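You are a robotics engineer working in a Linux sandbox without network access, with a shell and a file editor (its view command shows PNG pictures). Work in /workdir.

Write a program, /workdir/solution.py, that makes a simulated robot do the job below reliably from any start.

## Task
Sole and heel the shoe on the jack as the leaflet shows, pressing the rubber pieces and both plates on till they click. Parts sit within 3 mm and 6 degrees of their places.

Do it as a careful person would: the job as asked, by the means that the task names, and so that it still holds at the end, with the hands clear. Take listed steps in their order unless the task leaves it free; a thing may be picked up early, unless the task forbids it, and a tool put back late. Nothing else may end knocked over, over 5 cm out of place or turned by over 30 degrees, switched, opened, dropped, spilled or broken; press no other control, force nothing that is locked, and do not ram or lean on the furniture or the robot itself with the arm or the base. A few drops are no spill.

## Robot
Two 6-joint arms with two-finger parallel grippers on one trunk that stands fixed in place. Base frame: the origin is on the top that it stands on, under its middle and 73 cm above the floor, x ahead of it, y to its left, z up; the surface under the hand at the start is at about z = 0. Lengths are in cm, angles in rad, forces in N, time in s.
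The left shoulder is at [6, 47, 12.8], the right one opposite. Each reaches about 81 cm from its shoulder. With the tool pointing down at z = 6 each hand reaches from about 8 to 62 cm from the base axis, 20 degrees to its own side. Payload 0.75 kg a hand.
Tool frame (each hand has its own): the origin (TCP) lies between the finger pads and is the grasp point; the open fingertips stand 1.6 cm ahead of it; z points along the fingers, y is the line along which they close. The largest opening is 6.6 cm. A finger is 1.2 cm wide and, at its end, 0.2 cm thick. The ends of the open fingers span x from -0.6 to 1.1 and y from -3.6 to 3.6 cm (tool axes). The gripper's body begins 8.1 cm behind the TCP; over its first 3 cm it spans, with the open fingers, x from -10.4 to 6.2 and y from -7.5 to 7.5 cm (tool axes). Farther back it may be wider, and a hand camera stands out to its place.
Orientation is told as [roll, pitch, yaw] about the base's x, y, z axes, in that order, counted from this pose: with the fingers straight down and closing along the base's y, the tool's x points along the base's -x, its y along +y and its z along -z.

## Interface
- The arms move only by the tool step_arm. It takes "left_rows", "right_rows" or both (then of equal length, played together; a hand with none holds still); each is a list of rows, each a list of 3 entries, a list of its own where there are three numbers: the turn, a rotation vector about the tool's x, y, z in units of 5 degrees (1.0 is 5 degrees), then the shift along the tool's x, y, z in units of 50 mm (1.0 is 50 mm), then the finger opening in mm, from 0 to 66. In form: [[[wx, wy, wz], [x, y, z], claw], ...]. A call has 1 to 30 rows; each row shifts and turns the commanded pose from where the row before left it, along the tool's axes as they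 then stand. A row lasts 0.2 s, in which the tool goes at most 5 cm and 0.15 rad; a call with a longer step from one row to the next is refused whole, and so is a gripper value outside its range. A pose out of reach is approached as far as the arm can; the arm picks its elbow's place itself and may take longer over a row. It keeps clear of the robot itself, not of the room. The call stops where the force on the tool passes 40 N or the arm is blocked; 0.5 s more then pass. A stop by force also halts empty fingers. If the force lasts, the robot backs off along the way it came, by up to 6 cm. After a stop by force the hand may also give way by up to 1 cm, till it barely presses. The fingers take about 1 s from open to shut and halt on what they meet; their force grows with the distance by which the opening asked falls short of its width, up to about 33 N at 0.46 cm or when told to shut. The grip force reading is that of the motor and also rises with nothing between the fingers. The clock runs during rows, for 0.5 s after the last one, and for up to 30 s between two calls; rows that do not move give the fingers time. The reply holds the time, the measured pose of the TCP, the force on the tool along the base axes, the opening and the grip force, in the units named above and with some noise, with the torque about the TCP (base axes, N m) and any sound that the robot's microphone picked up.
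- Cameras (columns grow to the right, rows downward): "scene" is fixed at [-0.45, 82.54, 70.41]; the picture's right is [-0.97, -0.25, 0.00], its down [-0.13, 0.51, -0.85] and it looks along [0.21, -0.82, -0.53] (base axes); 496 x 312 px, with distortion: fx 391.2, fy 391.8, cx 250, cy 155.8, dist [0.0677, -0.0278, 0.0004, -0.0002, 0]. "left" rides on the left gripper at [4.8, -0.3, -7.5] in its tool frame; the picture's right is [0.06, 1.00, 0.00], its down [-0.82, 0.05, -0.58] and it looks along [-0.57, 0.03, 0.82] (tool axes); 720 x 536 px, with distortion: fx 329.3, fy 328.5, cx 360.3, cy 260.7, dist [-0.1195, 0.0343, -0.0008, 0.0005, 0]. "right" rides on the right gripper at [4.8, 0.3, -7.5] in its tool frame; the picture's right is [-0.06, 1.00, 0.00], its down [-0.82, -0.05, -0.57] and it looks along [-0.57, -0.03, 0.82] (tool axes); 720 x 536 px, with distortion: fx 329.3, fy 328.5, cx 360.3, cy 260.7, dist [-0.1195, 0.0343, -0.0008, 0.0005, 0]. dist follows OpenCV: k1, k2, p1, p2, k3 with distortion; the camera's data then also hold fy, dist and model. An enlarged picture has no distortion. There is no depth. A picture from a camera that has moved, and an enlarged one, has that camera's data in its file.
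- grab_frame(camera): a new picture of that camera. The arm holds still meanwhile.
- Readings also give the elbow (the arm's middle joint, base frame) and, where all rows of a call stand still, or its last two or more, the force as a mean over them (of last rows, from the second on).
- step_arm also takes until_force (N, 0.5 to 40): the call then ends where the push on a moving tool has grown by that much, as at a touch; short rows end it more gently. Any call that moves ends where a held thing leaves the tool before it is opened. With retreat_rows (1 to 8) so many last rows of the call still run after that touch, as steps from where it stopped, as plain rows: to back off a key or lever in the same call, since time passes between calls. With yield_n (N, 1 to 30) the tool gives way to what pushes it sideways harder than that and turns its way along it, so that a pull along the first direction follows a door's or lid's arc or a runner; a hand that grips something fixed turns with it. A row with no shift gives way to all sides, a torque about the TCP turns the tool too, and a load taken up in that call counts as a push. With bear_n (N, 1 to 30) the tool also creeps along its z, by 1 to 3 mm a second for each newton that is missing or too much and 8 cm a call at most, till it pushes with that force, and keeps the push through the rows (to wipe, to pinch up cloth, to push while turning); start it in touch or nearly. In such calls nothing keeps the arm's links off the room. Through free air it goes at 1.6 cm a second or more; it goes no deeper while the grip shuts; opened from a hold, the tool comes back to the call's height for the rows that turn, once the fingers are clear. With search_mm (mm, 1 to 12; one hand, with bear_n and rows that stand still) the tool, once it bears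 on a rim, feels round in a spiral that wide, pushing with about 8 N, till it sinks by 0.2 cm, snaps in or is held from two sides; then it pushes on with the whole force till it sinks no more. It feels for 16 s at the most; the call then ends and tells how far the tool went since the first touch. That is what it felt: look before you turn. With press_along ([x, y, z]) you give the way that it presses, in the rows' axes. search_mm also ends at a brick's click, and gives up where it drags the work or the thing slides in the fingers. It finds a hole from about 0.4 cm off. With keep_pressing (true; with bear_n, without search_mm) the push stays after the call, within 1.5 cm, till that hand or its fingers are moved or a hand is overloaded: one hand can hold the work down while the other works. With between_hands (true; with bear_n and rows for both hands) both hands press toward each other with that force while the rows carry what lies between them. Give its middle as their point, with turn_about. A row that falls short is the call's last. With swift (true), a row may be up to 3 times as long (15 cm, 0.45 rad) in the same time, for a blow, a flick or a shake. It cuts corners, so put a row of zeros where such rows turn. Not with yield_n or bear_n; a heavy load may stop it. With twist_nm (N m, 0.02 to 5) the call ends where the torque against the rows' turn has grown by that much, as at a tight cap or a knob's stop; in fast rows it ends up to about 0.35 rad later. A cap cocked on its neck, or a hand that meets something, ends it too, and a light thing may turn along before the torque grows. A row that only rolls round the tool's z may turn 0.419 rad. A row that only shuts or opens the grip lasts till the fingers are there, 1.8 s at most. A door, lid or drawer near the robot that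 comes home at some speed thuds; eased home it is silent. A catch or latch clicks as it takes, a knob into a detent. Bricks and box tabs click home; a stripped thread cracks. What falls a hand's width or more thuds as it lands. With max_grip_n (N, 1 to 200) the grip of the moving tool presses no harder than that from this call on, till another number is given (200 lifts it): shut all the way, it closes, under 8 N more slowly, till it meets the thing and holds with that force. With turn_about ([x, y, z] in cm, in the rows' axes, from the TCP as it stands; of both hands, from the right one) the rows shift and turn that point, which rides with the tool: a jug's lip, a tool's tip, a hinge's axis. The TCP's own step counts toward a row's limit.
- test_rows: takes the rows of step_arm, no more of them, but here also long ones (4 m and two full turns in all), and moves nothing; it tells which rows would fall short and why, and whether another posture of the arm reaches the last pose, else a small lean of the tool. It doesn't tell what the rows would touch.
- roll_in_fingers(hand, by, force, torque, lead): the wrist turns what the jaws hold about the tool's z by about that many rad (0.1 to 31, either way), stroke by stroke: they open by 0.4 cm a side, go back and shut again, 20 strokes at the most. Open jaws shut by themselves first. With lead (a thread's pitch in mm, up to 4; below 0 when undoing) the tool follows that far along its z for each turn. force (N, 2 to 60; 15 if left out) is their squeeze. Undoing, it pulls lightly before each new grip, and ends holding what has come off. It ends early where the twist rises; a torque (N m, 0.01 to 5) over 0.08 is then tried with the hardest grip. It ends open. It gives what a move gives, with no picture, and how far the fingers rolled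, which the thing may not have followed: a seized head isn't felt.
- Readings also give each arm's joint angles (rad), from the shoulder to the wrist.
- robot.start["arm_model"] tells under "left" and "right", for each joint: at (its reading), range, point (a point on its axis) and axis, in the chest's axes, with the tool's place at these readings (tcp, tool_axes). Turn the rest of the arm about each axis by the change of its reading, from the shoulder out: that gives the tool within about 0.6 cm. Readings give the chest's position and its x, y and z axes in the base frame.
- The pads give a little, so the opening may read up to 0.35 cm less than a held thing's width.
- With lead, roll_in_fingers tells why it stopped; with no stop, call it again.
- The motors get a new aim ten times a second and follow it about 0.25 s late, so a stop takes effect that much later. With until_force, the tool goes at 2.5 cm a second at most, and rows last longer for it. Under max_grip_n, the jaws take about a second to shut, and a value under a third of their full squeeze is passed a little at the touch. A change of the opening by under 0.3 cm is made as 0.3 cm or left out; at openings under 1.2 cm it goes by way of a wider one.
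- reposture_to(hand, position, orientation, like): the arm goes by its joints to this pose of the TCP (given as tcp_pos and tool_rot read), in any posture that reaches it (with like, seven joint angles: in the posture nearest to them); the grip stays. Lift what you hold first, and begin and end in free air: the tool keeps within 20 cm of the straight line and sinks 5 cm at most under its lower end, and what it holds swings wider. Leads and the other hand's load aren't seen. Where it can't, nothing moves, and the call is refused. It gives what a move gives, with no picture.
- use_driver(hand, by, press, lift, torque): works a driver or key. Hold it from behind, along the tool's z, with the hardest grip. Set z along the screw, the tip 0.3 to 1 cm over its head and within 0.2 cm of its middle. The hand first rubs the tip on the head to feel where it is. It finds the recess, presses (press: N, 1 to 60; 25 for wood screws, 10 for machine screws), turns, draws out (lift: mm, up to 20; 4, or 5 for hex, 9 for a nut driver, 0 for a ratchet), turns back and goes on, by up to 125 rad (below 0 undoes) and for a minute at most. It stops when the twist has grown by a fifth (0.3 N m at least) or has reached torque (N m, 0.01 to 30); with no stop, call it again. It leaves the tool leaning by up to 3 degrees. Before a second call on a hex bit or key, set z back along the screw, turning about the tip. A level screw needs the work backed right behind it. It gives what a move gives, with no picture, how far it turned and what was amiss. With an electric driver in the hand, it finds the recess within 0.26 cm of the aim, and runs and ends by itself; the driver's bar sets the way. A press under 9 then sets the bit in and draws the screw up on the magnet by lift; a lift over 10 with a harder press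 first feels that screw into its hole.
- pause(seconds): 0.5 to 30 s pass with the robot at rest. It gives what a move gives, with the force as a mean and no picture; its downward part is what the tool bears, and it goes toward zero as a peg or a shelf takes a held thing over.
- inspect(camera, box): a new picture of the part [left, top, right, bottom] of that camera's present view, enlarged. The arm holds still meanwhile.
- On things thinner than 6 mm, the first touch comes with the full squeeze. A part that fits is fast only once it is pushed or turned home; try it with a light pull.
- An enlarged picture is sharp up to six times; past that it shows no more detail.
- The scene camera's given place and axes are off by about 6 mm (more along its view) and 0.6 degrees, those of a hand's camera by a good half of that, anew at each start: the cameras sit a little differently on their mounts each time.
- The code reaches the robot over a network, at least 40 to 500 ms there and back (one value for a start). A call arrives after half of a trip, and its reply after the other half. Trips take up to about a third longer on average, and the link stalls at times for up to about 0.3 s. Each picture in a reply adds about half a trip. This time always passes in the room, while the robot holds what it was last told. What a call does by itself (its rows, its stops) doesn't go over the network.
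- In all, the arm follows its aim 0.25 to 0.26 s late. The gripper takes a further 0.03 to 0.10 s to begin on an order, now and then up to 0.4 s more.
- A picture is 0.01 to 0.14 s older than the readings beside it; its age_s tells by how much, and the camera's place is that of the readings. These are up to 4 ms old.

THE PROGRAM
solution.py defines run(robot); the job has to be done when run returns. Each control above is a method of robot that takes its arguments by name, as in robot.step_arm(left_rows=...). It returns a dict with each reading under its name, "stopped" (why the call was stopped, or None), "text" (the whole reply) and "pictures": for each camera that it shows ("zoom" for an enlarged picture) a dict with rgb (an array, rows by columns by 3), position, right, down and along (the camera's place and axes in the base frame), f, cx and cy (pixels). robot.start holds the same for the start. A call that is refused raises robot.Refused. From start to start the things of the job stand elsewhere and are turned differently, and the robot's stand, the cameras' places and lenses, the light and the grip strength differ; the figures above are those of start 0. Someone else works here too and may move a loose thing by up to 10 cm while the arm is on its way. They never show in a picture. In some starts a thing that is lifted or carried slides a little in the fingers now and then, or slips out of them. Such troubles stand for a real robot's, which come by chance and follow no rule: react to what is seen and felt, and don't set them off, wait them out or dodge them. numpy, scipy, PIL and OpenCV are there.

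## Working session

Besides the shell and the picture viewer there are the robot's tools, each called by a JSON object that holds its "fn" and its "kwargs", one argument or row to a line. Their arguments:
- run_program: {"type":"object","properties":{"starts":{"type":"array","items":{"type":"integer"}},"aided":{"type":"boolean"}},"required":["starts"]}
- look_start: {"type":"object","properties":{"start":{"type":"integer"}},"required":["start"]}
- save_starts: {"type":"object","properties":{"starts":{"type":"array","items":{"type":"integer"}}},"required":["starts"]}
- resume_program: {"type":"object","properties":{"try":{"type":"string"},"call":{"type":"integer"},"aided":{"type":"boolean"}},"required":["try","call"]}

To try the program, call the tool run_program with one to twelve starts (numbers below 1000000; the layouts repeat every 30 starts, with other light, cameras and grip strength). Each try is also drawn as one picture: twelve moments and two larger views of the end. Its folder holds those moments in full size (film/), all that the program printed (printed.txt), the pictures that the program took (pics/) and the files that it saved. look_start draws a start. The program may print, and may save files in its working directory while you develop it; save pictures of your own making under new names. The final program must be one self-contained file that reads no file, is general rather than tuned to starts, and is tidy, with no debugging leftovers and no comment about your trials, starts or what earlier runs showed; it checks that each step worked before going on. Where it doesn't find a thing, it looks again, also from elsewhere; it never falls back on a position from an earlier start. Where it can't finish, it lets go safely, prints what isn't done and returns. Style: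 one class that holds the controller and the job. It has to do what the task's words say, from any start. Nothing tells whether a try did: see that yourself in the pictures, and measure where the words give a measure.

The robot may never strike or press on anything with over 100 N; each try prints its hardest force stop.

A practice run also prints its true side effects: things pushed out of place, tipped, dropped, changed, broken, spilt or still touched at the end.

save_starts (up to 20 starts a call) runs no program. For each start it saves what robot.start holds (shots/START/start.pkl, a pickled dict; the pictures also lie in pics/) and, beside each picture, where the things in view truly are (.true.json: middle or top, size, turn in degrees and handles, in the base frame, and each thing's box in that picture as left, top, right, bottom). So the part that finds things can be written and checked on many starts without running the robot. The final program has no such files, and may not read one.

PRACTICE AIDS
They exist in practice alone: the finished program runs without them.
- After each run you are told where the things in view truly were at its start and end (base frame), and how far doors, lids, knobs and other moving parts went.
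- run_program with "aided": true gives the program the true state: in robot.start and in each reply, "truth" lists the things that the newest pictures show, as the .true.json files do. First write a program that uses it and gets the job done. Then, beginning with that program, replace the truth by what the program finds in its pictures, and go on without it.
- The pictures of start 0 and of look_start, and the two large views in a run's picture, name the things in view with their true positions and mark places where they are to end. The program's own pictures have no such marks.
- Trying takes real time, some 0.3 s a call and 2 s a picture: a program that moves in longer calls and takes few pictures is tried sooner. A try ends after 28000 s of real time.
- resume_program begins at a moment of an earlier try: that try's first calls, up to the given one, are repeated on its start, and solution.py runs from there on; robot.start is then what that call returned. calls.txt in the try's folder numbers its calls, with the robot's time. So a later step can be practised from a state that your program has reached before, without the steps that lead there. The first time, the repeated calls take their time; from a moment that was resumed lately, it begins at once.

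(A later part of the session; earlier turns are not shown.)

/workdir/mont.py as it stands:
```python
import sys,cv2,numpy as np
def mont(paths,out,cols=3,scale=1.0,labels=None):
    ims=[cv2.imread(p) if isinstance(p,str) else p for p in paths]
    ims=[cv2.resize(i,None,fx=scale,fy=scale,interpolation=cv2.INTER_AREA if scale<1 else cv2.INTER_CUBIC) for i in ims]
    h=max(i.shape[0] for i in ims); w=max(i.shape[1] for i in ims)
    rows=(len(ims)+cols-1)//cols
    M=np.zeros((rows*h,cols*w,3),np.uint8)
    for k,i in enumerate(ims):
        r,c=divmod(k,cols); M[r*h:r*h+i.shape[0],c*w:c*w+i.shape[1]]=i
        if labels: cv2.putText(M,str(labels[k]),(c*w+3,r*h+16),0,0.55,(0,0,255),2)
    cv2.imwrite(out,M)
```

View /workdir/v/sc0.png

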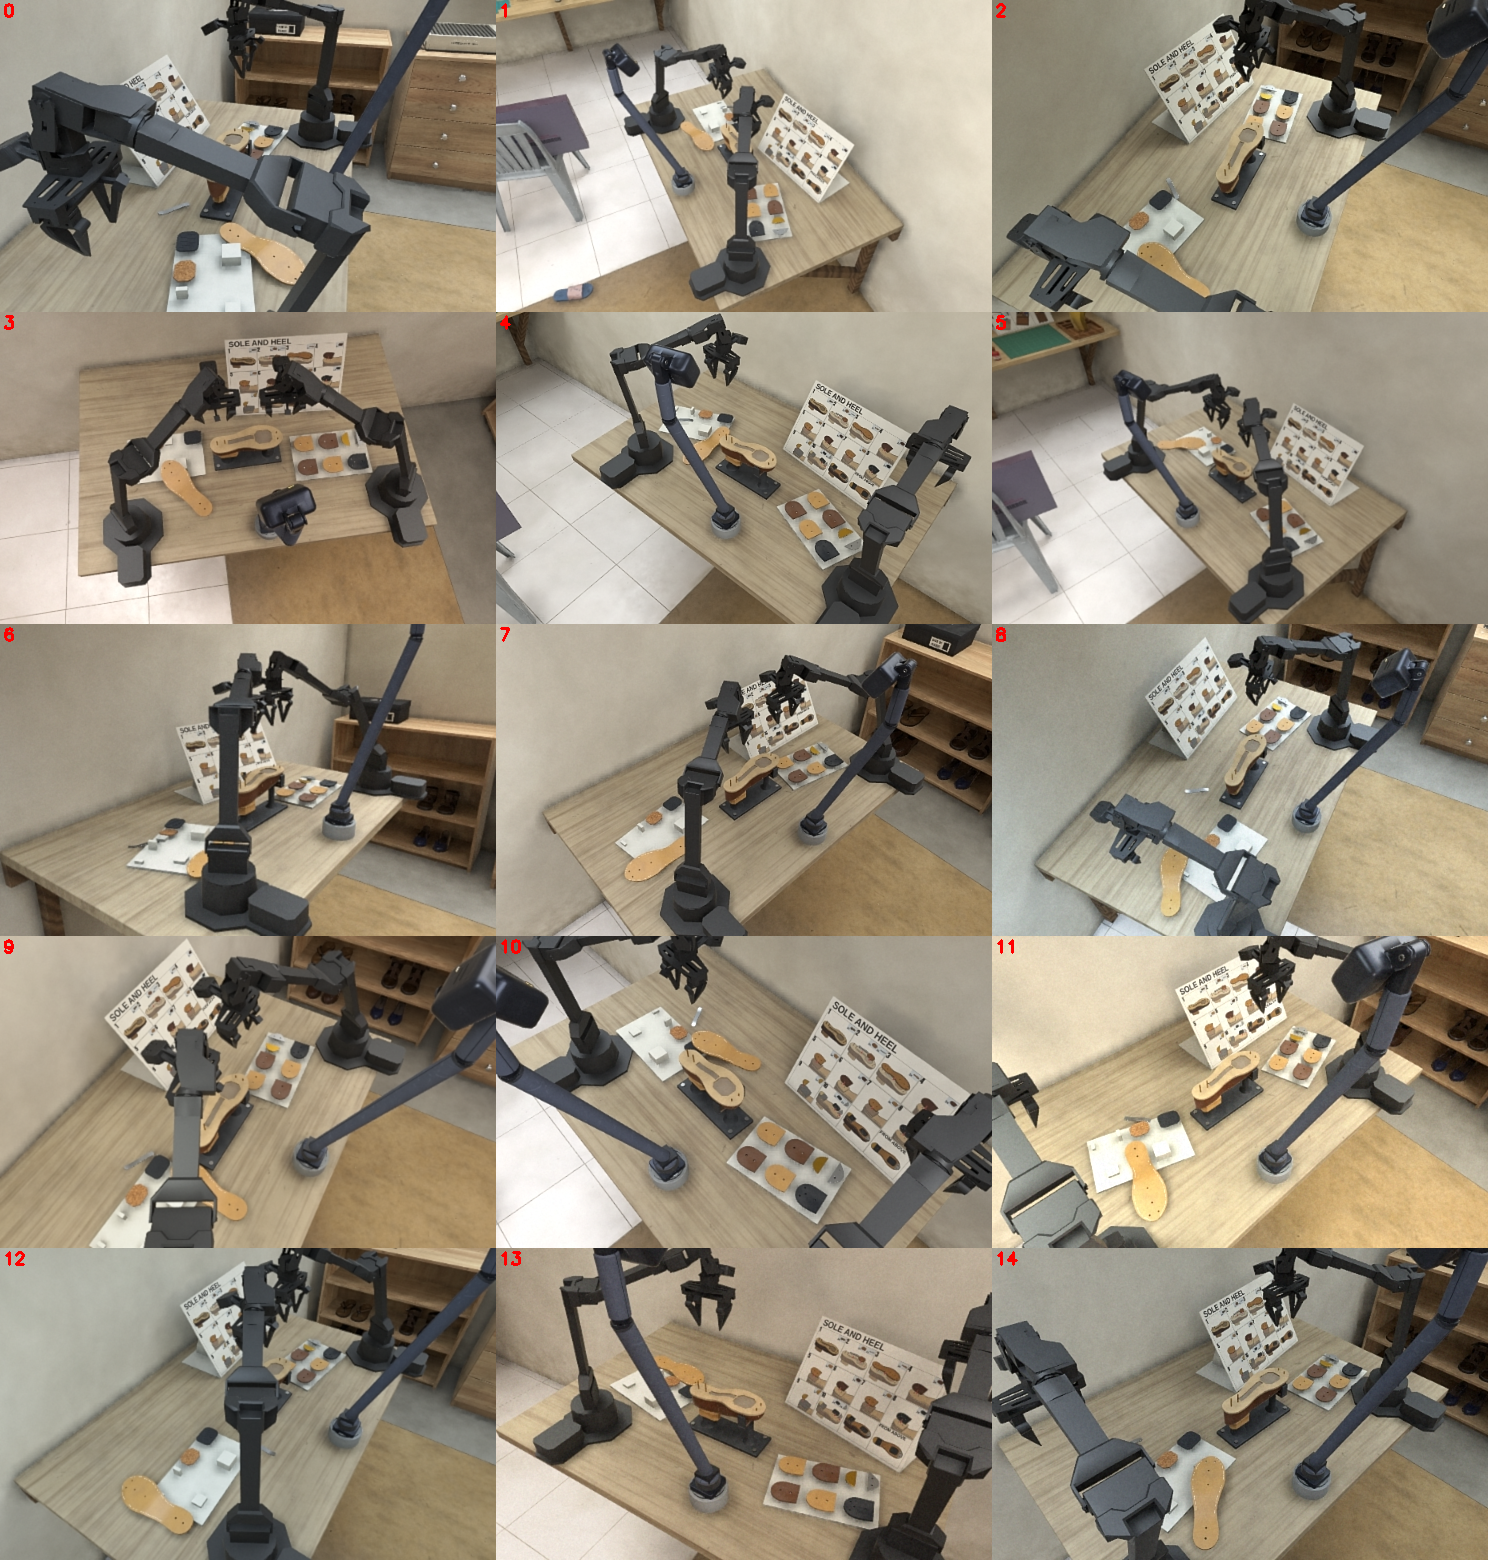

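```bash
cd /workdir; cat > solution.py <<'E'
import numpy as np, pickle, os, sys, time
from scipy.spatial.transform import Rotation as Rot
R0=np.diag([-1.,1,-1])
def rpy(r,p,y): return Rot.from_euler('xyz',[r,p,y]).as_matrix()@R0
class X:
    def __init__(s,robot):
        s.r=robot; s.last=robot.start; s.log=[]
        s.cmd={h:s.pose(h) for h in('left','right')}
        s.claw={'left':66,'right':66}
    def pose(s,h): return np.array(s.last[h+'_tcp_pos']),rpy(*s.last[h+'_tool_rot'])
    def rec(s,tag,o):
        s.log.append((tag,o)); 
        if 'left_tcp_pos' in o: s.last=o
        return o
    def rows(s,h,p,R,step=3.,turn=.12):
        p0,Ra=s.cmd[h]; w=Rot.from_matrix(Ra.T@R).as_rotvec()
        n=max(1,int(np.ceil(max(np.linalg.norm(p-p0)/step,np.linalg.norm(w)/turn))))
        out=[]
        for i in range(n):
            Ri=Ra@Rot.from_rotvec(w*i/n).as_matrix()
            out.append([list(w/n/np.radians(5)),list(Ri.T@(p-p0)/n/5),s.claw[h]])
        return out
    def go(s,h,p,R,**k):
        p=np.array(p,float)
        o=s.rec('go',s.r.step_arm(**{h+'_rows':s.rows(h,p,R)},**k)); s.cmd[h]=(p,R)
        q,Q=s.pose(h)
        print(h,'t',o['time'],'err',np.round(q-p,2),np.round(np.degrees(Rot.from_matrix(Q@R.T).as_rotvec()),2),o['stopped'],o[h+'_wrist_force'],list(o.get('pictures',{})))
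        return o
def run(robot):
    print(os.getcwd(), sys.version, os.path.exists('/workdir/mont.py'), [a for a in dir(robot) if a[0]!='_'])
    x=X(robot)
    print(robot.start.get('truth'))
    o=x.go('right',[27,-24.6,28],rpy(0,-0.6,0)); print(o['text'])
    o=x.rec('f',robot.grab_frame(camera='right')); print(o['text'])
    for box in ([120,0,600,360],):
        o=x.rec('z',robot.inspect(camera='right',box=box)); print(o['text'], {k:(v if k!='rgb' else v.shape) for k,v in o['pictures']['zoom'].items()})
    o=x.go('right',[24,-24.6,26],rpy(0,-1.2,0))
    o=x.rec('f',robot.grab_frame(camera='right'))
    for box in ([180,0,540,270],[180,0,360,135],[360,0,540,135],[180,100,360,235],[360,100,540,235]):
        o=x.rec('z',robot.inspect(camera='right',box=box)); print(o['text'], {k:(v if k!='rgb' else v.shape) for k,v in o['pictures']['zoom'].items()})
    for i in range(3):
        p,R=x.cmd['right']; x.go('right',p,R)
    pickle.dump(x.log,open('log.pkl','wb'))
E
```

```text
(no output)
```

{"fn": "run_program", "kwargs": {
  "starts": [0],
  "aided": true
}}

```text
start 0: the program ran to its end; ended at 9 s after 13 calls; force stops 0; side effects: none; picture: runs/004_start0/film.png
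truly, at the start (base frame, cm): steel shank middle [40.0, 4.9, 0.3], turned -137.0 degrees; cork filler middle [28.2, 26.1, 2.0], turned -73.0 degrees; leather outsole middle [12.9, 15.5, 1.2], turned 155.0 degrees; brown heel lift middle [25.0, -25.0, 2.1], turned -101.0 degrees; tan heel lift middle [34.2, -26.8, 2.1], turned -101.0 degrees; brown heel lift middle [32.4, -35.8, 2.1], turned -101.0 degrees; tan heel lift middle [23.2, -34.0, 2.1], turned -101.0 degrees; rubber heel piece middle [21.4, -43.0, 2.1], turned -101.0 degrees; brass heel plate middle [31.1, -42.3, 1.8], turned -101.0 degrees; steel toe plate middle [30.1, -47.9, 2.0], turned -101.0 degrees; rubber grip pad middle [30.9, 17.3, 1.8], turned -73.0 degrees; lasted shoe middle [27.5, -6.0, 10.3], turned -90.0 degrees; heel parts board middle [27.7, -35.1, 0.9], turned -101.0 degrees; leaflet middle [57.0, -24.6, 13.3], turned -93.0 degrees; sole parts board middle [22.0, 25.8, 1.8], turned -73.0 degrees
truly, at the end (base frame, cm): steel shank middle [40.0, 4.9, 0.3], turned -137.0 degrees; cork filler middle [28.2, 26.1, 2.0], turned -73.0 degrees; leather outsole middle [12.9, 15.5, 1.2], turned 155.0 degrees; brown heel lift middle [25.0, -25.0, 2.1], turned -101.0 degrees; tan heel lift middle [23.2, -34.0, 2.1], turned -101.0 degrees; rubber heel piece middle [21.4, -43.0, 2.1], turned -101.0 degrees; brass heel plate middle [31.1, -42.3, 1.8], turned -101.0 degrees; steel toe plate middle [30.1, -47.9, 2.0], turned -101.0 degrees; rubber grip pad middle [30.9, 17.3, 1.8], turned -73.0 degrees; lasted shoe middle [27.5, -6.0, 10.3], turned -90.0 degrees; heel parts board middle [27.7, -35.1, 0.9], turned -101.0 degrees; leaflet middle [57.0, -24.6, 13.3], turned -93.0 degrees; sole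 parts board middle [22.0, 25.8, 1.8], turned -73.0 degrees
rist_force: [3.8, 7.9, 4.5]
right_ft_torque: [-0.1, 0.11, -0.04]
right_opening: 6.6
right_grasp_force: 0.1
right_joint angles: [1.154, -0.363, 0.0, 1.885, -0.541, 1.393, 1.187]
right_elbow: [3.92, -51.69, 43.01]
right joints allow a turn about the tool's z of: [1.745, -4.189]
chest position: [-0.01, -0.01, 12.79]
chest axes: [[1.0, 0.0, 0.0], [0.0, 1.0, 0.0], [0.0, 0.0, 1.0]]
taken
1.35 times; it has an f, cx and cy of its own {'position': array([ 19.04, -23.97,  31.26]), 'right': array([0.0481, 0.9985, 0.0267]), 'down': array([ 0.3557, -0.042 ,  0.9337]), 'along': array([ 0.9334, -0.0354, -0.3572]), 'f': 444.9, 'cx': 361.1, 'cy': 393.4, 'age_s': 0.051, 'rgb': (540, 720, 3)}
right t 4.3 err [-0.02 -0.14  0.33] [0.95 0.44 0.11] None [1.8, 0.5, 4.0] []
1.82 times; it has an f, cx and cy of its own {'position': array([ 15.32, -24.3 ,  24.62]), 'right': array([0.0187, 0.9972, 0.0722]), 'down': array([-0.2415, -0.0656,  0.9682]), 'along': array([ 0.9702, -0.0356,  0.2396]), 'f': 599.5, 'cx': 361.2, 'cy': 522.2, 'age_s': 0.044, 'rgb': (540, 720, 3)}
3.40 times; it has an f, cx and cy of its own {'position': array([ 15.32, -24.3 ,  24.62]), 'right': array([0.0187, 0.9972, 0.0719]), 'down': array([-0.2416, -0.0652,  0.9682]), 'along': array([ 0.9701, -0.0355,  0.2398]), 'f': 1120.2, 'cx': 697.9, 'cy': 975.8, 'age_s': 0.035, 'rgb': (540, 720, 3)}
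3.41 times; it has an f, cx and cy of its own {'position': array([ 15.32, -24.3 ,  24.61]), 'right': array([0.0186, 0.9972, 0.0716]), 'down': array([-0.242 , -0.065 ,  0.9681]), 'along': array([ 0.97  , -0.0354,  0.2401]), 'f': 1123.4, 'cx': 24.7, 'cy': 977.0, 'age_s': 0.027, 'rgb': (540, 720, 3)}
3.71 times; it has an f, cx and cy of its own {'position': array([ 15.32, -24.3 ,  24.61]), 'right': array([0.0186, 0.9972, 0.0714]), 'down': array([-0.2422, -0.0648,  0.968 ]), 'along': array([ 0.97  , -0.0354,  0.2404]), 'f': 1222.7, 'cx': 716.6, 'cy': 635.8, 'age_s': 0.051, 'rgb': (540, 720, 3)}
3.72 times; it has an f, cx and cy of its own {'position': array([ 15.32, -24.3 ,  24.6 ]), 'right': array([0.0186, 0.9973, 0.0712]), 'down': array([-0.2422, -0.0646,  0.968 ]), 'along': array([ 0.97  , -0.0353,  0.2404]), 'f': 1225.1, 'cx': 5.8, 'cy': 635.9, 'age_s': 0.053, 'rgb': (540, 720, 3)}
right t 7.0 err [-0.08 -0.08  0.29] [ 0.79 -0.07  0.14] None [-0.5, -1.5, 2.3] []
right t 7.8 err [-0.07 -0.09  0.28] [ 0.77 -0.07  0.09] None [0.2, -0.3, 2.4] []
right t 8.7 err [-0.07 -0.09  0.27] [ 0.72 -0.07  0.09] None [0.1, 0.4, 1.5] []
```

```bash
cd /workdir; ls -R runs/004_start0 | head -60; head -70 runs/004_start0/printed.txt; cat runs/004_start0/calls.txt
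```

```text
runs/004_start0:
calls.txt
film
film.png
log.pkl
pics
printed.txt
solution.py

runs/004_start0/film:
00_0s.png
01_0s.png
02_0s.png
03_5s.png
04_5s.png
05_5s.png
06_5s.png
07_5s.png
08_5s.png
09_9s.png
10_9s.png
11_9s.png

runs/004_start0/pics:
000_left.json
000_left.png
000_right.json
000_right.png
000_scene.json
000_scene.png
002_right.json
002_right.png
003_zoom.json
003_zoom.png
005_right.json
005_right.png
006_zoom.json
006_zoom.png
007_zoom.json
007_zoom.png
009_zoom.json
009_zoom.png
010_zoom.json
010_zoom.png
011_zoom.json
011_zoom.png
/workdir/runs/004_start0 3.13.15 (main, Aug  5 2026, 12:25:43) [GCC 15.3.0] True ['Refused', 'start']
[{'name': 'steel shank', 'centre': [40.0, 4.9, 0.3], 'size': [8.8, 1.4, 2.1], 'yaw': -137.0, 'tilt': 14, 'foot_top_z': [-1.7, 2.4]}, {'name': 'cork filler', 'centre': [28.2, 26.1, 2.0], 'size': [5.8, 4.8, 0.4], 'yaw': -73.0, 'tilt': 0, 'foot_top_z': [1.8, 2.2]}, {'name': 'leather outsole', 'centre': [12.9, 15.5, 1.2], 'size': [25.0, 9.0, 2.3], 'yaw': 155.0, 'tilt': 8, 'foot_top_z': [-1.8, 4.1]}, {'name': 'brown heel lift', 'centre': [25.0, -25.0, 2.1], 'size': [7.1, 6.2, 0.5], 'yaw': -101.0, 'tilt': 0, 'foot_top_z': [1.8, 2.3]}, {'name': 'tan heel lift', 'centre': [34.2, -26.8, 2.1], 'size': [7.1, 6.2, 0.5], 'yaw': -101.0, 'tilt': 0, 'foot_top_z': [1.8, 2.3]}, {'name': 'brown heel lift', 'centre': [32.4, -35.8, 2.1], 'size': [7.1, 6.2, 0.5], 'yaw': -101.0, 'tilt': 0, 'foot_top_z': [1.8, 2.3]}, {'name': 'tan heel lift', 'centre': [23.2, -34.0, 2.1], 'size': [7.1, 6.2, 0.5], 'yaw': -101.0, 'tilt': 0, 'foot_top_z': [1.8, 2.3]}, {'name': 'rubber heel piece', 'centre': [21.4, -43.0, 2.1], 'size': [7.1, 6.2, 0.6], 'yaw': -101.0, 'tilt': 0, 'foot_top_z': [1.8, 2.4]}, {'name': 'brass heel plate', 'centre': [31.1, -42.3, 1.8], 'size':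 [2.7, 5.5, 0.8], 'yaw': -101.0, 'tilt': 0, 'foot_top_z': [1.4, 2.2]}, {'name': 'steel toe plate', 'centre': [30.1, -47.9, 2.0], 'size': [2.7, 6.8, 0.4], 'yaw': -101.0, 'tilt': 0, 'foot_top_z': [1.8, 2.2]}, {'name': 'rubber grip pad', 'centre': [30.9, 17.3, 1.8], 'size': [6.6, 5.4, 1.0], 'yaw': -73.0, 'tilt': 0, 'foot_top_z': [1.4, 2.3]}, {'name': 'lasted shoe', 'centre': [27.5, -6.0, 10.3], 'size': [25.0, 9.0, 11.8], 'yaw': -90.0, 'tilt': 0, 'foot_top_z': [4.4, 16.3]}, {'name': 'heel parts board', 'centre': [27.7, -35.1, 0.9], 'size': [28.0, 18.0, 1.8], 'yaw': -101.0, 'tilt': 0, 'foot_top_z': [0.0, 1.8]}, {'name': 'leaflet', 'centre': [57.0, -24.6, 13.3], 'size': [42.0, 19.3, 26.5], 'yaw': -93.0, 'tilt': 0, 'foot_top_z': [0.0, 26.5]}, {'name': 'sole parts board', 'centre': [22.0, 25.8, 1.8], 'size': [28.0, 18.0, 3.6], 'yaw': -73.0, 'tilt': 0, 'foot_top_z': [0.0, 3.6]}]
right t 1.8 err [ 0.09  0.23 -0.24] [-0.43  0.86 -0.  ] None [3.8, 7.9, 4.5] []
time: 1.8
left_tcp_pos: [30.02, 46.98, 32.57]
left_tool_rot: [0.003, 0.008, -0.005]
left_wrist_force: [-1.0, 2.2, -1.2]
left_ft_torque: [-0.06, -0.24, 0.0]
left_opening: 6.6
left_grasp_force: 0.1
left_joint angles: [0.003, -0.337, 0.0, 1.587, -0.003, 1.901, -0.005]
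left_elbow: [1.7, 47.03, 43.12]
right_tcp_pos: [27.09, -24.37, 27.76]
right_tool_rot: [-0.009, -0.585, 0.005]
right_wrist_force: [3.8, 7.9, 4.5]
right_ft_torque: [-0.1, 0.11, -0.04]
right_opening: 6.6
right_grasp_force: 0.1
right_joint angles: [1.154, -0.363, 0.0, 1.885, -0.541, 1.393, 1.187]
right_elbow: [3.92, -51.69, 43.01]
right joints allow a turn about the tool's z of: [1.745, -4.189]
chest position: [-0.01, -0.01, 12.79]
chest axes: [[1.0, 0.0, 0.0], [0.0, 1.0, 0.0], [0.0, 0.0, 1.0]]
taken
1.35 times; it has an f, cx and cy of its own {'position': array([ 19.04, -23.97,  31.26]), 'right': array([0.0481, 0.9985, 0.0267]), 'down': array([ 0.3557, -0.042 ,  0.9337]), 'along': array([ 0.9334, -0.0354, -0.3572]), 'f': 444.9, 'cx': 361.1, 'cy': 393.4, 'age_s': 0.051, 'rgb': (540, 720, 3)}
right t 4.3 err [-0.02 -0.14  0.33] [0.95 0.44 0.11] None [1.8, 0.5, 4.0] []
1.82 times; it has an f, cx and cy of its own {'position': array([ 15.32, -24.3 ,  24.62]), 'right': array([0.0187, 0.9972, 0.0722]), 'down': array([-0.2415, -0.0656,  0.9682]), 'along': array([ 0.9702, -0.0356,  0.2396]), 'f': 599.5, 'cx': 361.2, 'cy': 522.2, 'age_s': 0.044, 'rgb': (540, 720, 3)}
3.40 times; it has an f, cx and cy of its own {'position': array([ 15.32, -24.3 ,  24.62]), 'right': array([0.0187, 0.9972, 0.0719]), 'down': array([-0.2416, -0.0652,  0.9682]), 'along': array([ 0.9701, -0.0355,  0.2398]), 'f': 1120.2, 'cx': 697.9, 'cy': 975.8, 'age_s': 0.035, 'rgb': (540, 720, 3)}
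3.41 times; it has an f, cx and cy of its own {'position': array([ 15.32, -24.3 ,  24.61]), 'right': array([0.0186, 0.9972, 0.0716]), 'down': array([-0.242 , -0.065 ,  0.9681]), 'along': array([ 0.97  , -0.0354,  0.2401]), 'f': 1123.4, 'cx': 24.7, 'cy': 977.0, 'age_s': 0.027, 'rgb': (540, 720, 3)}
3.71 times; it has an f, cx and cy of its own {'position': array([ 15.32, -24.3 ,  24.61]), 'right': array([0.0186, 0.9972, 0.0714]), 'down': array([-0.2422, -0.0648,  0.968 ]), 'along': array([ 0.97  , -0.0354,  0.2404]), 'f': 1222.7, 'cx': 716.6, 'cy': 635.8, 'age_s': 0.051, 'rgb': (540, 720, 3)}
3.72 times; it has an f, cx and cy of its own {'position': array([ 15.32, -24.3 ,  24.6 ]), 'right': array([0.0186, 0.9973, 0.0712]), 'down': array([-0.2422, -0.0646,  0.968 ]), 'along': array([ 0.97  , -0.0353,  0.2404]), 'f': 1225.1, 'cx': 5.8, 'cy': 635.9, 'age_s': 0.053, 'rgb': (540, 720, 3)}
right t 7.0 err [-0.08 -0.08  0.29] [ 0.79 -0.07  0.14] None [-0.5, -1.5, 2.3] []
right t 7.8 err [-0.07 -0.09  0.28] [ 0.77 -0.07  0.09] None [0.2, -0.3, 2.4] []
right t 8.7 err [-0.07 -0.09  0.27] [ 0.72 -0.07  0.09] None [0.1, 0.4, 1.5] []
1 1.8 s step_arm
2 2.0 s grab_frame
3 2.3 s inspect
4 4.3 s step_arm
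5 4.5 s grab_frame
6 4.8 s inspect
7 5.1 s inspect
8 5.4 s inspect
9 5.7 s inspect
10 6.0 s inspect
11 7.0 s step_arm
12 7.8 s step_arm
13 8.7 s step_arm
```

```bash
cd /workdir; python3 -c "
import cv2
i=cv2.imread('runs/004_start0/pics/003_zoom.png'); cv2.imwrite('v/a.png',cv2.rotate(i,cv2.ROTATE_180))
i=cv2.imread('runs/004_start0/pics/002_right.png'); cv2.imwrite('v/b.png',cv2.rotate(i,cv2.ROTATE_180))
from mont import *
mont(['v/a.png','v/b.png'],'v/a.png',2)
"
```

```text
(no output)
```

View /workdir/v/a.png

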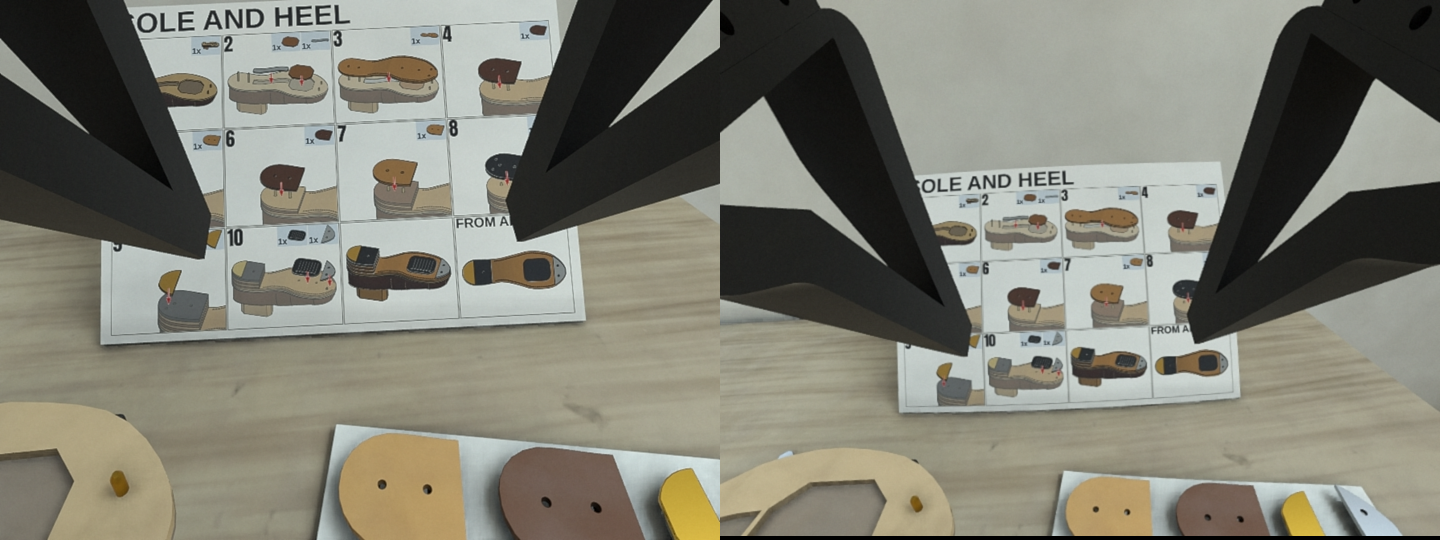

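```bash
cd /workdir; cat > dev.py <<'E'
import numpy as np, pickle, os, sys, time, cv2
from scipy.spatial.transform import Rotation as Rot
np.set_printoptions(precision=3,suppress=True,linewidth=170)
R0=np.diag([-1.,1,-1])
def rpy(r,p,y): return Rot.from_euler('xyz',[r,p,y]).as_matrix()@R0
def proj(pic,P):
    P=np.atleast_2d(P)-pic['position']
    x=P@pic['right'];y=P@pic['down'];z=P@pic['along'];x=x/z;y=y/z
    if 'dist' in pic:
        k1,k2,p1,p2,k3=pic['dist'];r=x*x+y*y;g=1+k1*r+k2*r*r+k3*r**3
        x,y=x*g+2*p1*x*y+p2*(r+2*x*x),y*g+p1*(r+2*y*y)+2*p2*x*y
    return np.c_[pic['cx']+pic['f']*x,pic['cy']+pic.get('fy',pic['f'])*y]
class X:
    def __init__(s,robot):
        s.r=robot; s.last=robot.start; s.log=[('start',robot.start)]
        s.cmd={h:s.pose(h) for h in('left','right')}
        s.claw={h:min(66,robot.start[h+'_opening']*10) for h in('left','right')}
    def pose(s,h): return np.array(s.last[h+'_tcp_pos']),rpy(*s.last[h+'_tool_rot'])
    def rec(s,tag,o):
        s.log.append((tag,o)); 
        if 'left_tcp_pos' in o: s.last=o
        return o
    def rows(s,h,p,R,step=3.,turn=.12):
        p0,Ra=s.cmd[h]; w=Rot.from_matrix(Ra.T@R).as_rotvec()
        n=max(1,int(np.ceil(max(np.linalg.norm(p-p0)/step,np.linalg.norm(w)/turn))))
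        out=[]
        for i in range(n):
            Ri=Ra@Rot.from_rotvec(w*i/n).as_matrix()
            out.append([list(w/n/np.radians(5)),list(Ri.T@(p-p0)/n/5),s.claw[h]])
        return out
    def go(s,h,p,R,step=3.,still=0,**k):
        p=np.array(p,float)
        rows=s.rows(h,p,R,step)+[[[0,0,0],[0,0,0],s.claw[h]]]*still
        o=s.rec('go',s.r.step_arm(**{h+'_rows':rows},**k)); s.cmd[h]=(p,R)
        q,Q=s.pose(h)
        print(len(s.log)-1,h,'t',o['time'],'at',q,'err',np.round(q-p,2),np.round(np.degrees(Rot.from_matrix(Q@R.T).as_rotvec()),2),o['stopped'],o[h+'_wrist_force'],o[h+'_opening'],o[h+'_grasp_force'])
        extra=[l for l in o['text'].split('\n') if not l.startswith(('time','left_','right_','chest','left joints','right joints'))]
        if extra: print('   ',extra)
        return o
    def grab(s,h): return s.rec('f',s.r.grab_frame(camera=h))['pictures'][h]
    def zoom(s,h,box): return s.rec('z',s.r.inspect(camera=h,box=[int(b) for b in box]))['pictures']['zoom']
    def zoom_at(s,h,pic,P,w):
        u=proj(pic,P)[0]; return s.zoom(h,[max(0,u[0]-w/2),max(0,u[1]-w*3/8),min(720,u[0]+w/2),min(536,u[1]+w*3/8)])
    def look(s,h,target,dist,R,v=-0.3):
        "camera at dist from target, target at normalized image row v"
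        sg=1 if h=='right' else -1
        cam=np.array([4.8,.3*sg,-7.5]); al=np.array([-.57,-.03*sg,.82]); dn=np.array([-.82,-.05*sg,-.57])
        d=al+v*dn; d/=np.linalg.norm(d)
        p=np.array(target)-R@(cam+d*dist)
        s.go(h,p,R,still=2); return s.grab(h)
    def save(s): pickle.dump(s.log,open('log.pkl','wb'))
E
cat > solution.py <<'E'
import sys; sys.path.insert(0,'/workdir')
from dev import *
def run(robot):
    x=X(robot)
    try:
        o=x.go('right',[34,-24.6,24],rpy(0,-0.25,0),still=2)
        pic=x.grab('right')
        for r,(X_,Z) in enumerate([(60.5,19.5),(56.5,12),(52,4.5)]):
            for c in range(4):
                x.zoom_at('right',pic,[X_,-24.6+15-10*c,Z],150)
    finally: x.save()
E
```

```text
(no output)
```

{"fn": "run_program", "kwargs": {
  "starts": [0]
}}

```text
start 0: the program ran to its end; ended at 6 s after 14 calls; force stops 0; side effects: none; picture: runs/005_start0/film.png
truly, at the start (base frame, cm): steel shank middle [40.0, 4.9, 0.3], turned -137.0 degrees; cork filler middle [28.2, 26.1, 2.0], turned -73.0 degrees; leather outsole middle [12.9, 15.5, 1.2], turned 155.0 degrees; brown heel lift middle [25.0, -25.0, 2.1], turned -101.0 degrees; tan heel lift middle [34.2, -26.8, 2.1], turned -101.0 degrees; brown heel lift middle [32.4, -35.8, 2.1], turned -101.0 degrees; tan heel lift middle [23.2, -34.0, 2.1], turned -101.0 degrees; rubber heel piece middle [21.4, -43.0, 2.1], turned -101.0 degrees; brass heel plate middle [31.1, -42.3, 1.8], turned -101.0 degrees; steel toe plate middle [30.1, -47.9, 2.0], turned -101.0 degrees; rubber grip pad middle [30.9, 17.3, 1.8], turned -73.0 degrees; lasted shoe middle [27.5, -6.0, 10.3], turned -90.0 degrees; heel parts board middle [27.7, -35.1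, 0.9], turned -101.0 degrees; leaflet middle [57.0, -24.6, 13.3], turned -93.0 degrees; sole parts board middle [22.0, 25.8, 1.8], turned -73.0 degrees
truly, at the end (base frame, cm): steel shank middle [40.0, 4.9, 0.3], turned -137.0 degrees; cork filler middle [28.2, 26.1, 2.0], turned -73.0 degrees; leather outsole middle [12.9, 15.5, 1.2], turned 155.0 degrees; brown heel lift middle [25.0, -25.0, 2.1], turned -101.0 degrees; tan heel lift middle [34.2, -26.8, 2.1], turned -101.0 degrees; brown heel lift middle [32.4, -35.8, 2.1], turned -101.0 degrees; tan heel lift middle [23.2, -34.0, 2.1], turned -101.0 degrees; rubber heel piece middle [21.4, -43.0, 2.1], turned -101.0 degrees; brass heel plate middle [31.1, -42.3, 1.8], turned -101.0 degrees; steel toe plate middle [30.1, -47.9, 2.0], turned -101.0 degrees; rubber grip pad middle [30.9, 17.3, 1.8], turned -73.0 degrees; lasted shoe middle [27.5, -6.0, 10.3], turned -90.0 degrees; heel parts board middle [27.7, -35.1, 0.9], turned -101.0 degrees; leaflet middle [57.0, -24.6, 13.3], turned -93.0 degrees; sole parts board middle [22.0, 25.8, 1.8], turned -73.0 degrees
1 right t 1.8 at [ 34.06 -24.35  23.57] err [ 0.06  0.25 -0.43] [-0.56  1.03  0.04] None [7.7, 7.2, 4.8] 6.6 0.0
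```

```bash
cd /workdir; python3 -c "
import cv2,glob
from mont import *
fs=sorted(glob.glob('runs/005_start0/pics/*zoom.png')); print(len(fs))
ims=[cv2.rotate(cv2.imread(f),cv2.ROTATE_180) for f in fs]
mont(ims,'v/a.png',4,0.68)
"
```

```text
12
```

View /workdir/v/a.png

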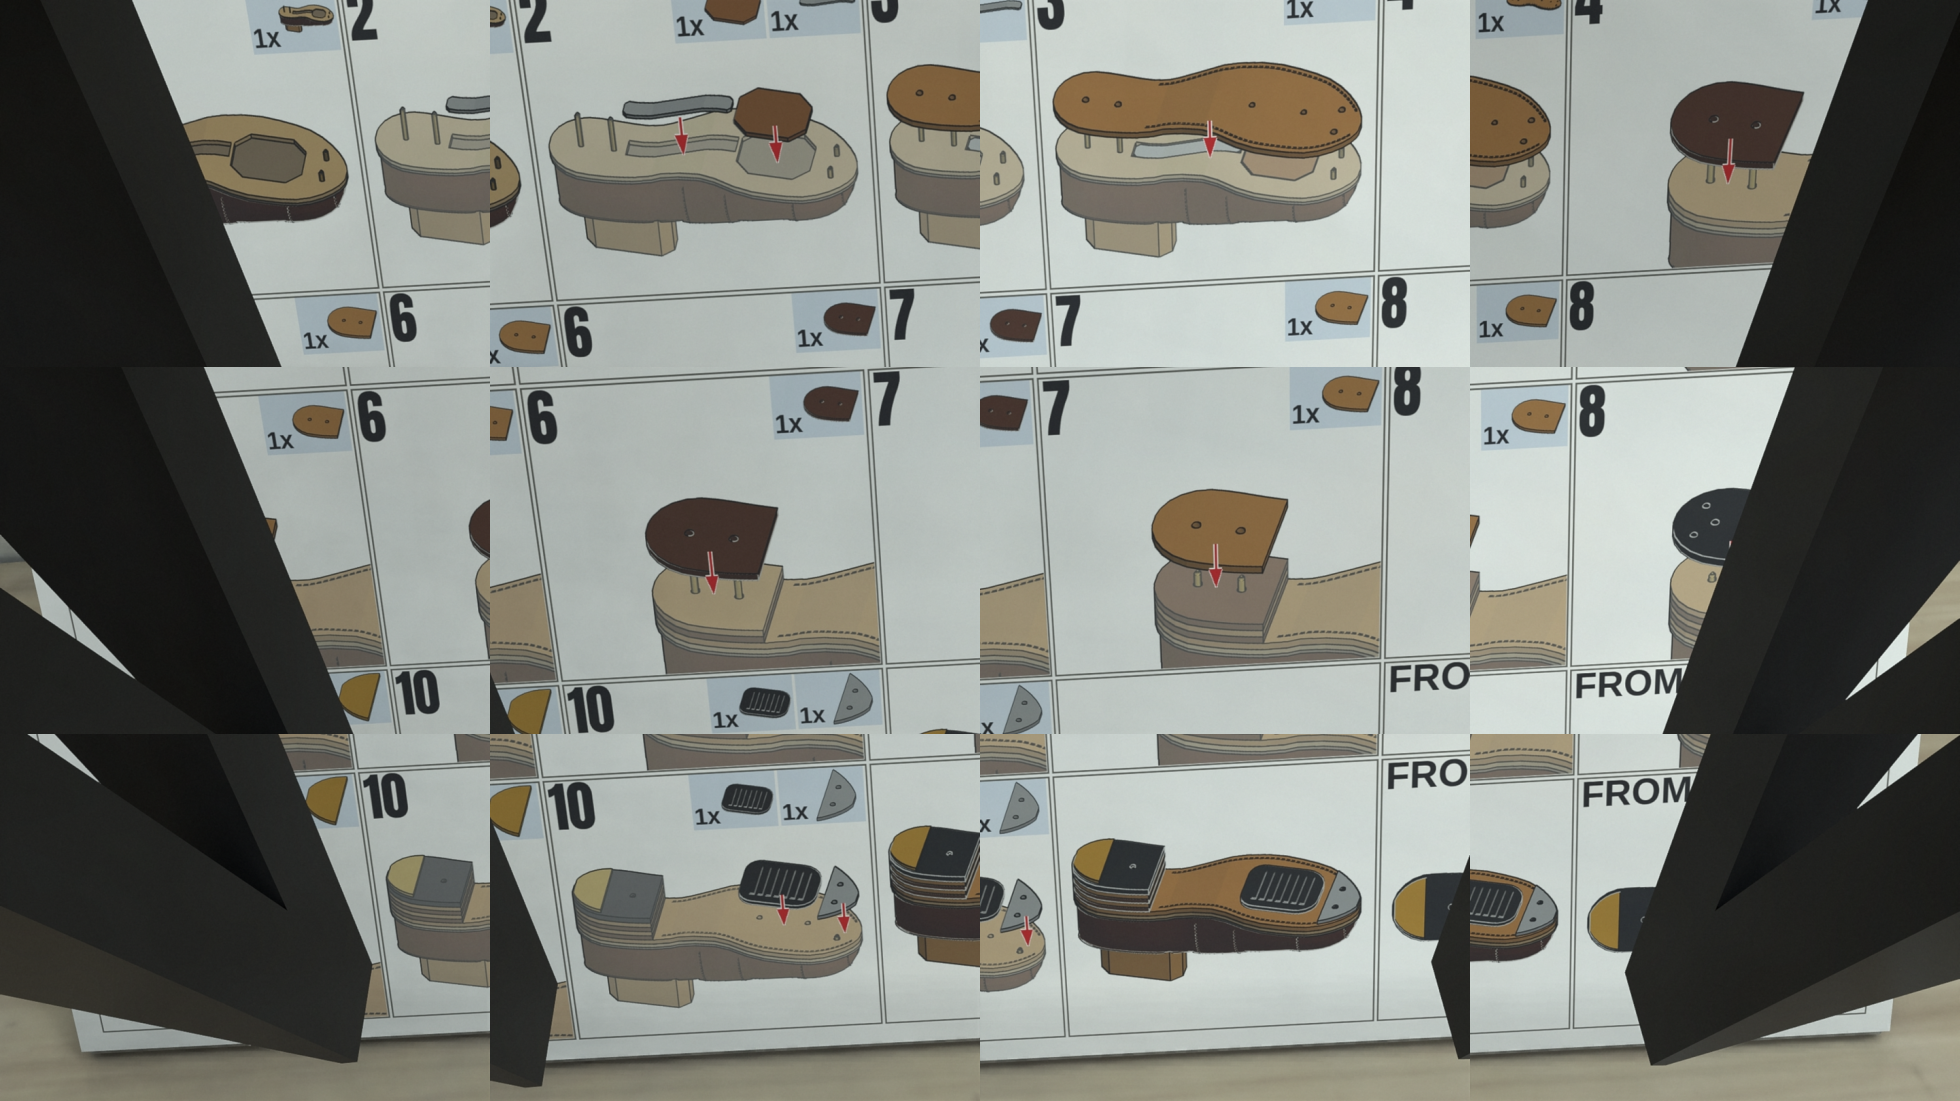

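```bash
cd /workdir; cat > solution.py <<'E'
import sys; sys.path.insert(0,'/workdir')
from dev import *
def run(robot):
    x=X(robot)
    try:
        # straight down views of the heel board
        R=rpy(0,0.3,0)
        pic=x.look('right',[27,-35,2],30,R)
        for P in ([25,-25,2.3],[21.4,-43,2.4],[31.1,-42.3,2.2],[30.1,-47.9,2.2]):
            x.zoom_at('right',pic,P,120)
        # low views
        pic=x.look('right',[27,-43,2],22,rpy(0,-0.75,0),v=-0.3)
        for P in ([21.4,-43,2.4],[31.1,-42.3,2.2],[30.1,-47.9,2.2],[23.2,-34,2.1]):
            x.zoom_at('right',pic,P,140)
        x.go('right',[27,-30,30],rpy(0,0,0))
        pic=x.look('right',[27.5,-6,13],26,rpy(0,0.3,0))
        for P in ([27.5,-15,13],[27.5,-9,13],[27.5,-2,13],[27.5,3,13]):
            x.zoom_at('right',pic,P,140)
        pic=x.look('right',[27.5,-6,13],26,rpy(0,-0.5,0))
        for P in ([27.5,-15,13],[27.5,-9,13],[27.5,-2,13],[27.5,3,13]):
            x.zoom_at('right',pic,P,140)
        x.go('right',[27,-30,30],rpy(0,0,0))
        pic=x.look('left',[28,22,2],26,rpy(0,0.3,0))
        for P in ([28.2,26.1,2.2],[30.9,17.3,2.2]):
            x.zoom_at('left',pic,P,140)
        pic=x.look('left',[13,15.5,1],30,rpy(0,0.3,-0.8))
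        pic=x.look('left',[40,5,1],22,rpy(0,0.1,-0.6))
        x.zoom_at('left',pic,[40,5,.5],200)
    finally: x.save()
E
```

```text
(no output)
```

{"fn": "run_program", "kwargs": {
  "starts": [0]
}}

```text
start 0: the program ran to its end; ended at 30 s after 35 calls; force stops 0; side effects: none; picture: runs/006_start0/film.png
truly, at the start (base frame, cm): steel shank middle [40.0, 4.9, 0.3], turned -137.0 degrees; cork filler middle [28.2, 26.1, 2.0], turned -73.0 degrees; leather outsole middle [12.9, 15.5, 1.2], turned 155.0 degrees; brown heel lift middle [25.0, -25.0, 2.1], turned -101.0 degrees; tan heel lift middle [34.2, -26.8, 2.1], turned -101.0 degrees; brown heel lift middle [32.4, -35.8, 2.1], turned -101.0 degrees; tan heel lift middle [23.2, -34.0, 2.1], turned -101.0 degrees; rubber heel piece middle [21.4, -43.0, 2.1], turned -101.0 degrees; brass heel plate middle [31.1, -42.3, 1.8], turned -101.0 degrees; steel toe plate middle [30.1, -47.9, 2.0], turned -101.0 degrees; rubber grip pad middle [30.9, 17.3, 1.8], turned -73.0 degrees; lasted shoe middle [27.5, -6.0, 10.3], turned -90.0 degrees; heel parts board middle [27.7, -35.1, 0.9], turned -101.0 degrees; leaflet middle [57.0, -24.6, 13.3], turned -93.0 degrees; sole parts board middle [22.0, 25.8, 1.8], turned -73.0 degrees
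truly, at the end (base frame, cm): steel shank middle [40.0, 4.9, 0.3], turned -137.0 degrees; cork filler middle [28.2, 26.1, 2.0], turned -73.0 degrees; leather outsole middle [12.9, 15.5, 1.2], turned 155.0 degrees; brown heel lift middle [25.0, -25.0, 2.1], turned -101.0 degrees; tan heel lift middle [34.2, -26.8, 2.1], turned -101.0 degrees; brown heel lift middle [32.4, -35.8, 2.1], turned -101.0 degrees; tan heel lift middle [23.2, -34.0, 2.1], turned -101.0 degrees; rubber heel piece middle [21.4, -43.0, 2.1], turned -101.0 degrees; brass heel plate middle [31.1, -42.3, 1.8], turned -101.0 degrees; steel toe plate middle [30.1, -47.9, 2.0], turned -101.0 degrees; rubber grip pad middle [30.9, 17.3, 1.8], turned -73.0 degrees; lasted shoe middle [27.5, -6.0, 10.3], turned -90.0 degrees; heel parts board middle [27.7, -35.1, 0.9], turned -101.0 degrees; sole parts board middle [22.0, 25.8, 1.8], turned -73.0 degrees; leaflet middle [57.0, -24.6, 13.3], turned -93.0 degrees
1 right t 2.0 at [ 29.01 -34.75  23.36] err [ 0.12  0.12 -0.05] [-0.    0.52  0.11] None [8.1, 3.0, 5.0] 6.6 0.0
7 right t 6.1 at [ 18.15 -41.69  12.39] err [1.78 1.29 1.97] [0.64 8.08 0.22] None [4.7, 7.6, 5.1] 6.6 0.0
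    ["right hand out of reach, approached as far as the arm can: row 8 (row 8: the arm would meet the robot's body; short by 0.5 cm and 0.035 rad)"]
13 right t 10.1 at [ 31.21 -29.19  29.92] err [ 4.21  0.81 -0.08] [ 0.41  8.02 -0.14] None [-7.4, -3.5, -6.7] 6.6 0.0
14 right t 12.1 at [ 32.91 -14.92  30.08] err [ 3.46 -8.99 -0.33] [ 0.27  0.97 -0.09] None [-13.0, -11.2, -11.2] 6.6 0.1
    ['right hand out of reach, approached as far as the arm can: row 6 (row 6: joint 5 at its end (1 is at the shoulder); short by 1.9 cm and 0.017 rad)']
20 right t 16.0 at [ 19.67 -14.35  25.82] err [ 3.3  -8.42 -0.71] [-1.07  1.32 -0.28] None [0.9, 10.0, 5.5] 6.6 0.0
26 right t 20.0 at [ 30.09 -38.81  29.4 ] err [ 3.09 -8.81 -0.6 ] [0.69 0.92 0.11] None [-7.5, -2.6, -7.6] 6.6 0.0
27 left t 23.1 at [30.05 22.24 19.48] err [0.1  0.31 0.07] [ 0.88 -0.17  0.02] None [-8.0, 8.2, -3.9] 6.6 0.0
31 left t 26.4 at [14.47 14.22 22.13] err [ 0.25  0.17 -0.28] [ 0.46 -0.47  0.54] None [-2.6, 11.8, -6.4] 6.6 0.1
33 left t 29.9 at [39.36  5.42 14.23] err [-0.06  0.05 -0.31] [ 0.68 -0.12 -0.18] None [-12.5, 16.2, -5.0] 6.6 0.0
```

```bash
cd /workdir; python3 -c "
import cv2,glob
from mont import *
fs=sorted(glob.glob('runs/006_start0/pics/0*.png'))[3:]; print([f[-14:] for f in fs])
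ims=[cv2.rotate(cv2.imread(f),cv2.ROTATE_180) for f in fs]
mont(ims[:5]+ims[6:10],'v/a.png',3,0.85)
mont(ims[10:20],'v/b.png',3,0.8)
mont(ims[20:],'v/c.png',3,0.9)
"
```

```text
['/002_right.png', 's/003_zoom.png', 's/004_zoom.png', 's/005_zoom.png', 's/006_zoom.png', '/009_right.png', 's/010_zoom.png', 's/011_zoom.png', 's/012_zoom.png', 's/013_zoom.png', '/017_right.png', 's/018_zoom.png', 's/019_zoom.png', 's/020_zoom.png', 's/021_zoom.png', '/023_right.png', 's/024_zoom.png', 's/025_zoom.png', 's/026_zoom.png', 's/027_zoom.png', 's/032_left.png', 's/033_zoom.png', 's/034_zoom.png', 's/036_left.png', 's/039_left.png', 's/040_zoom.png']
```

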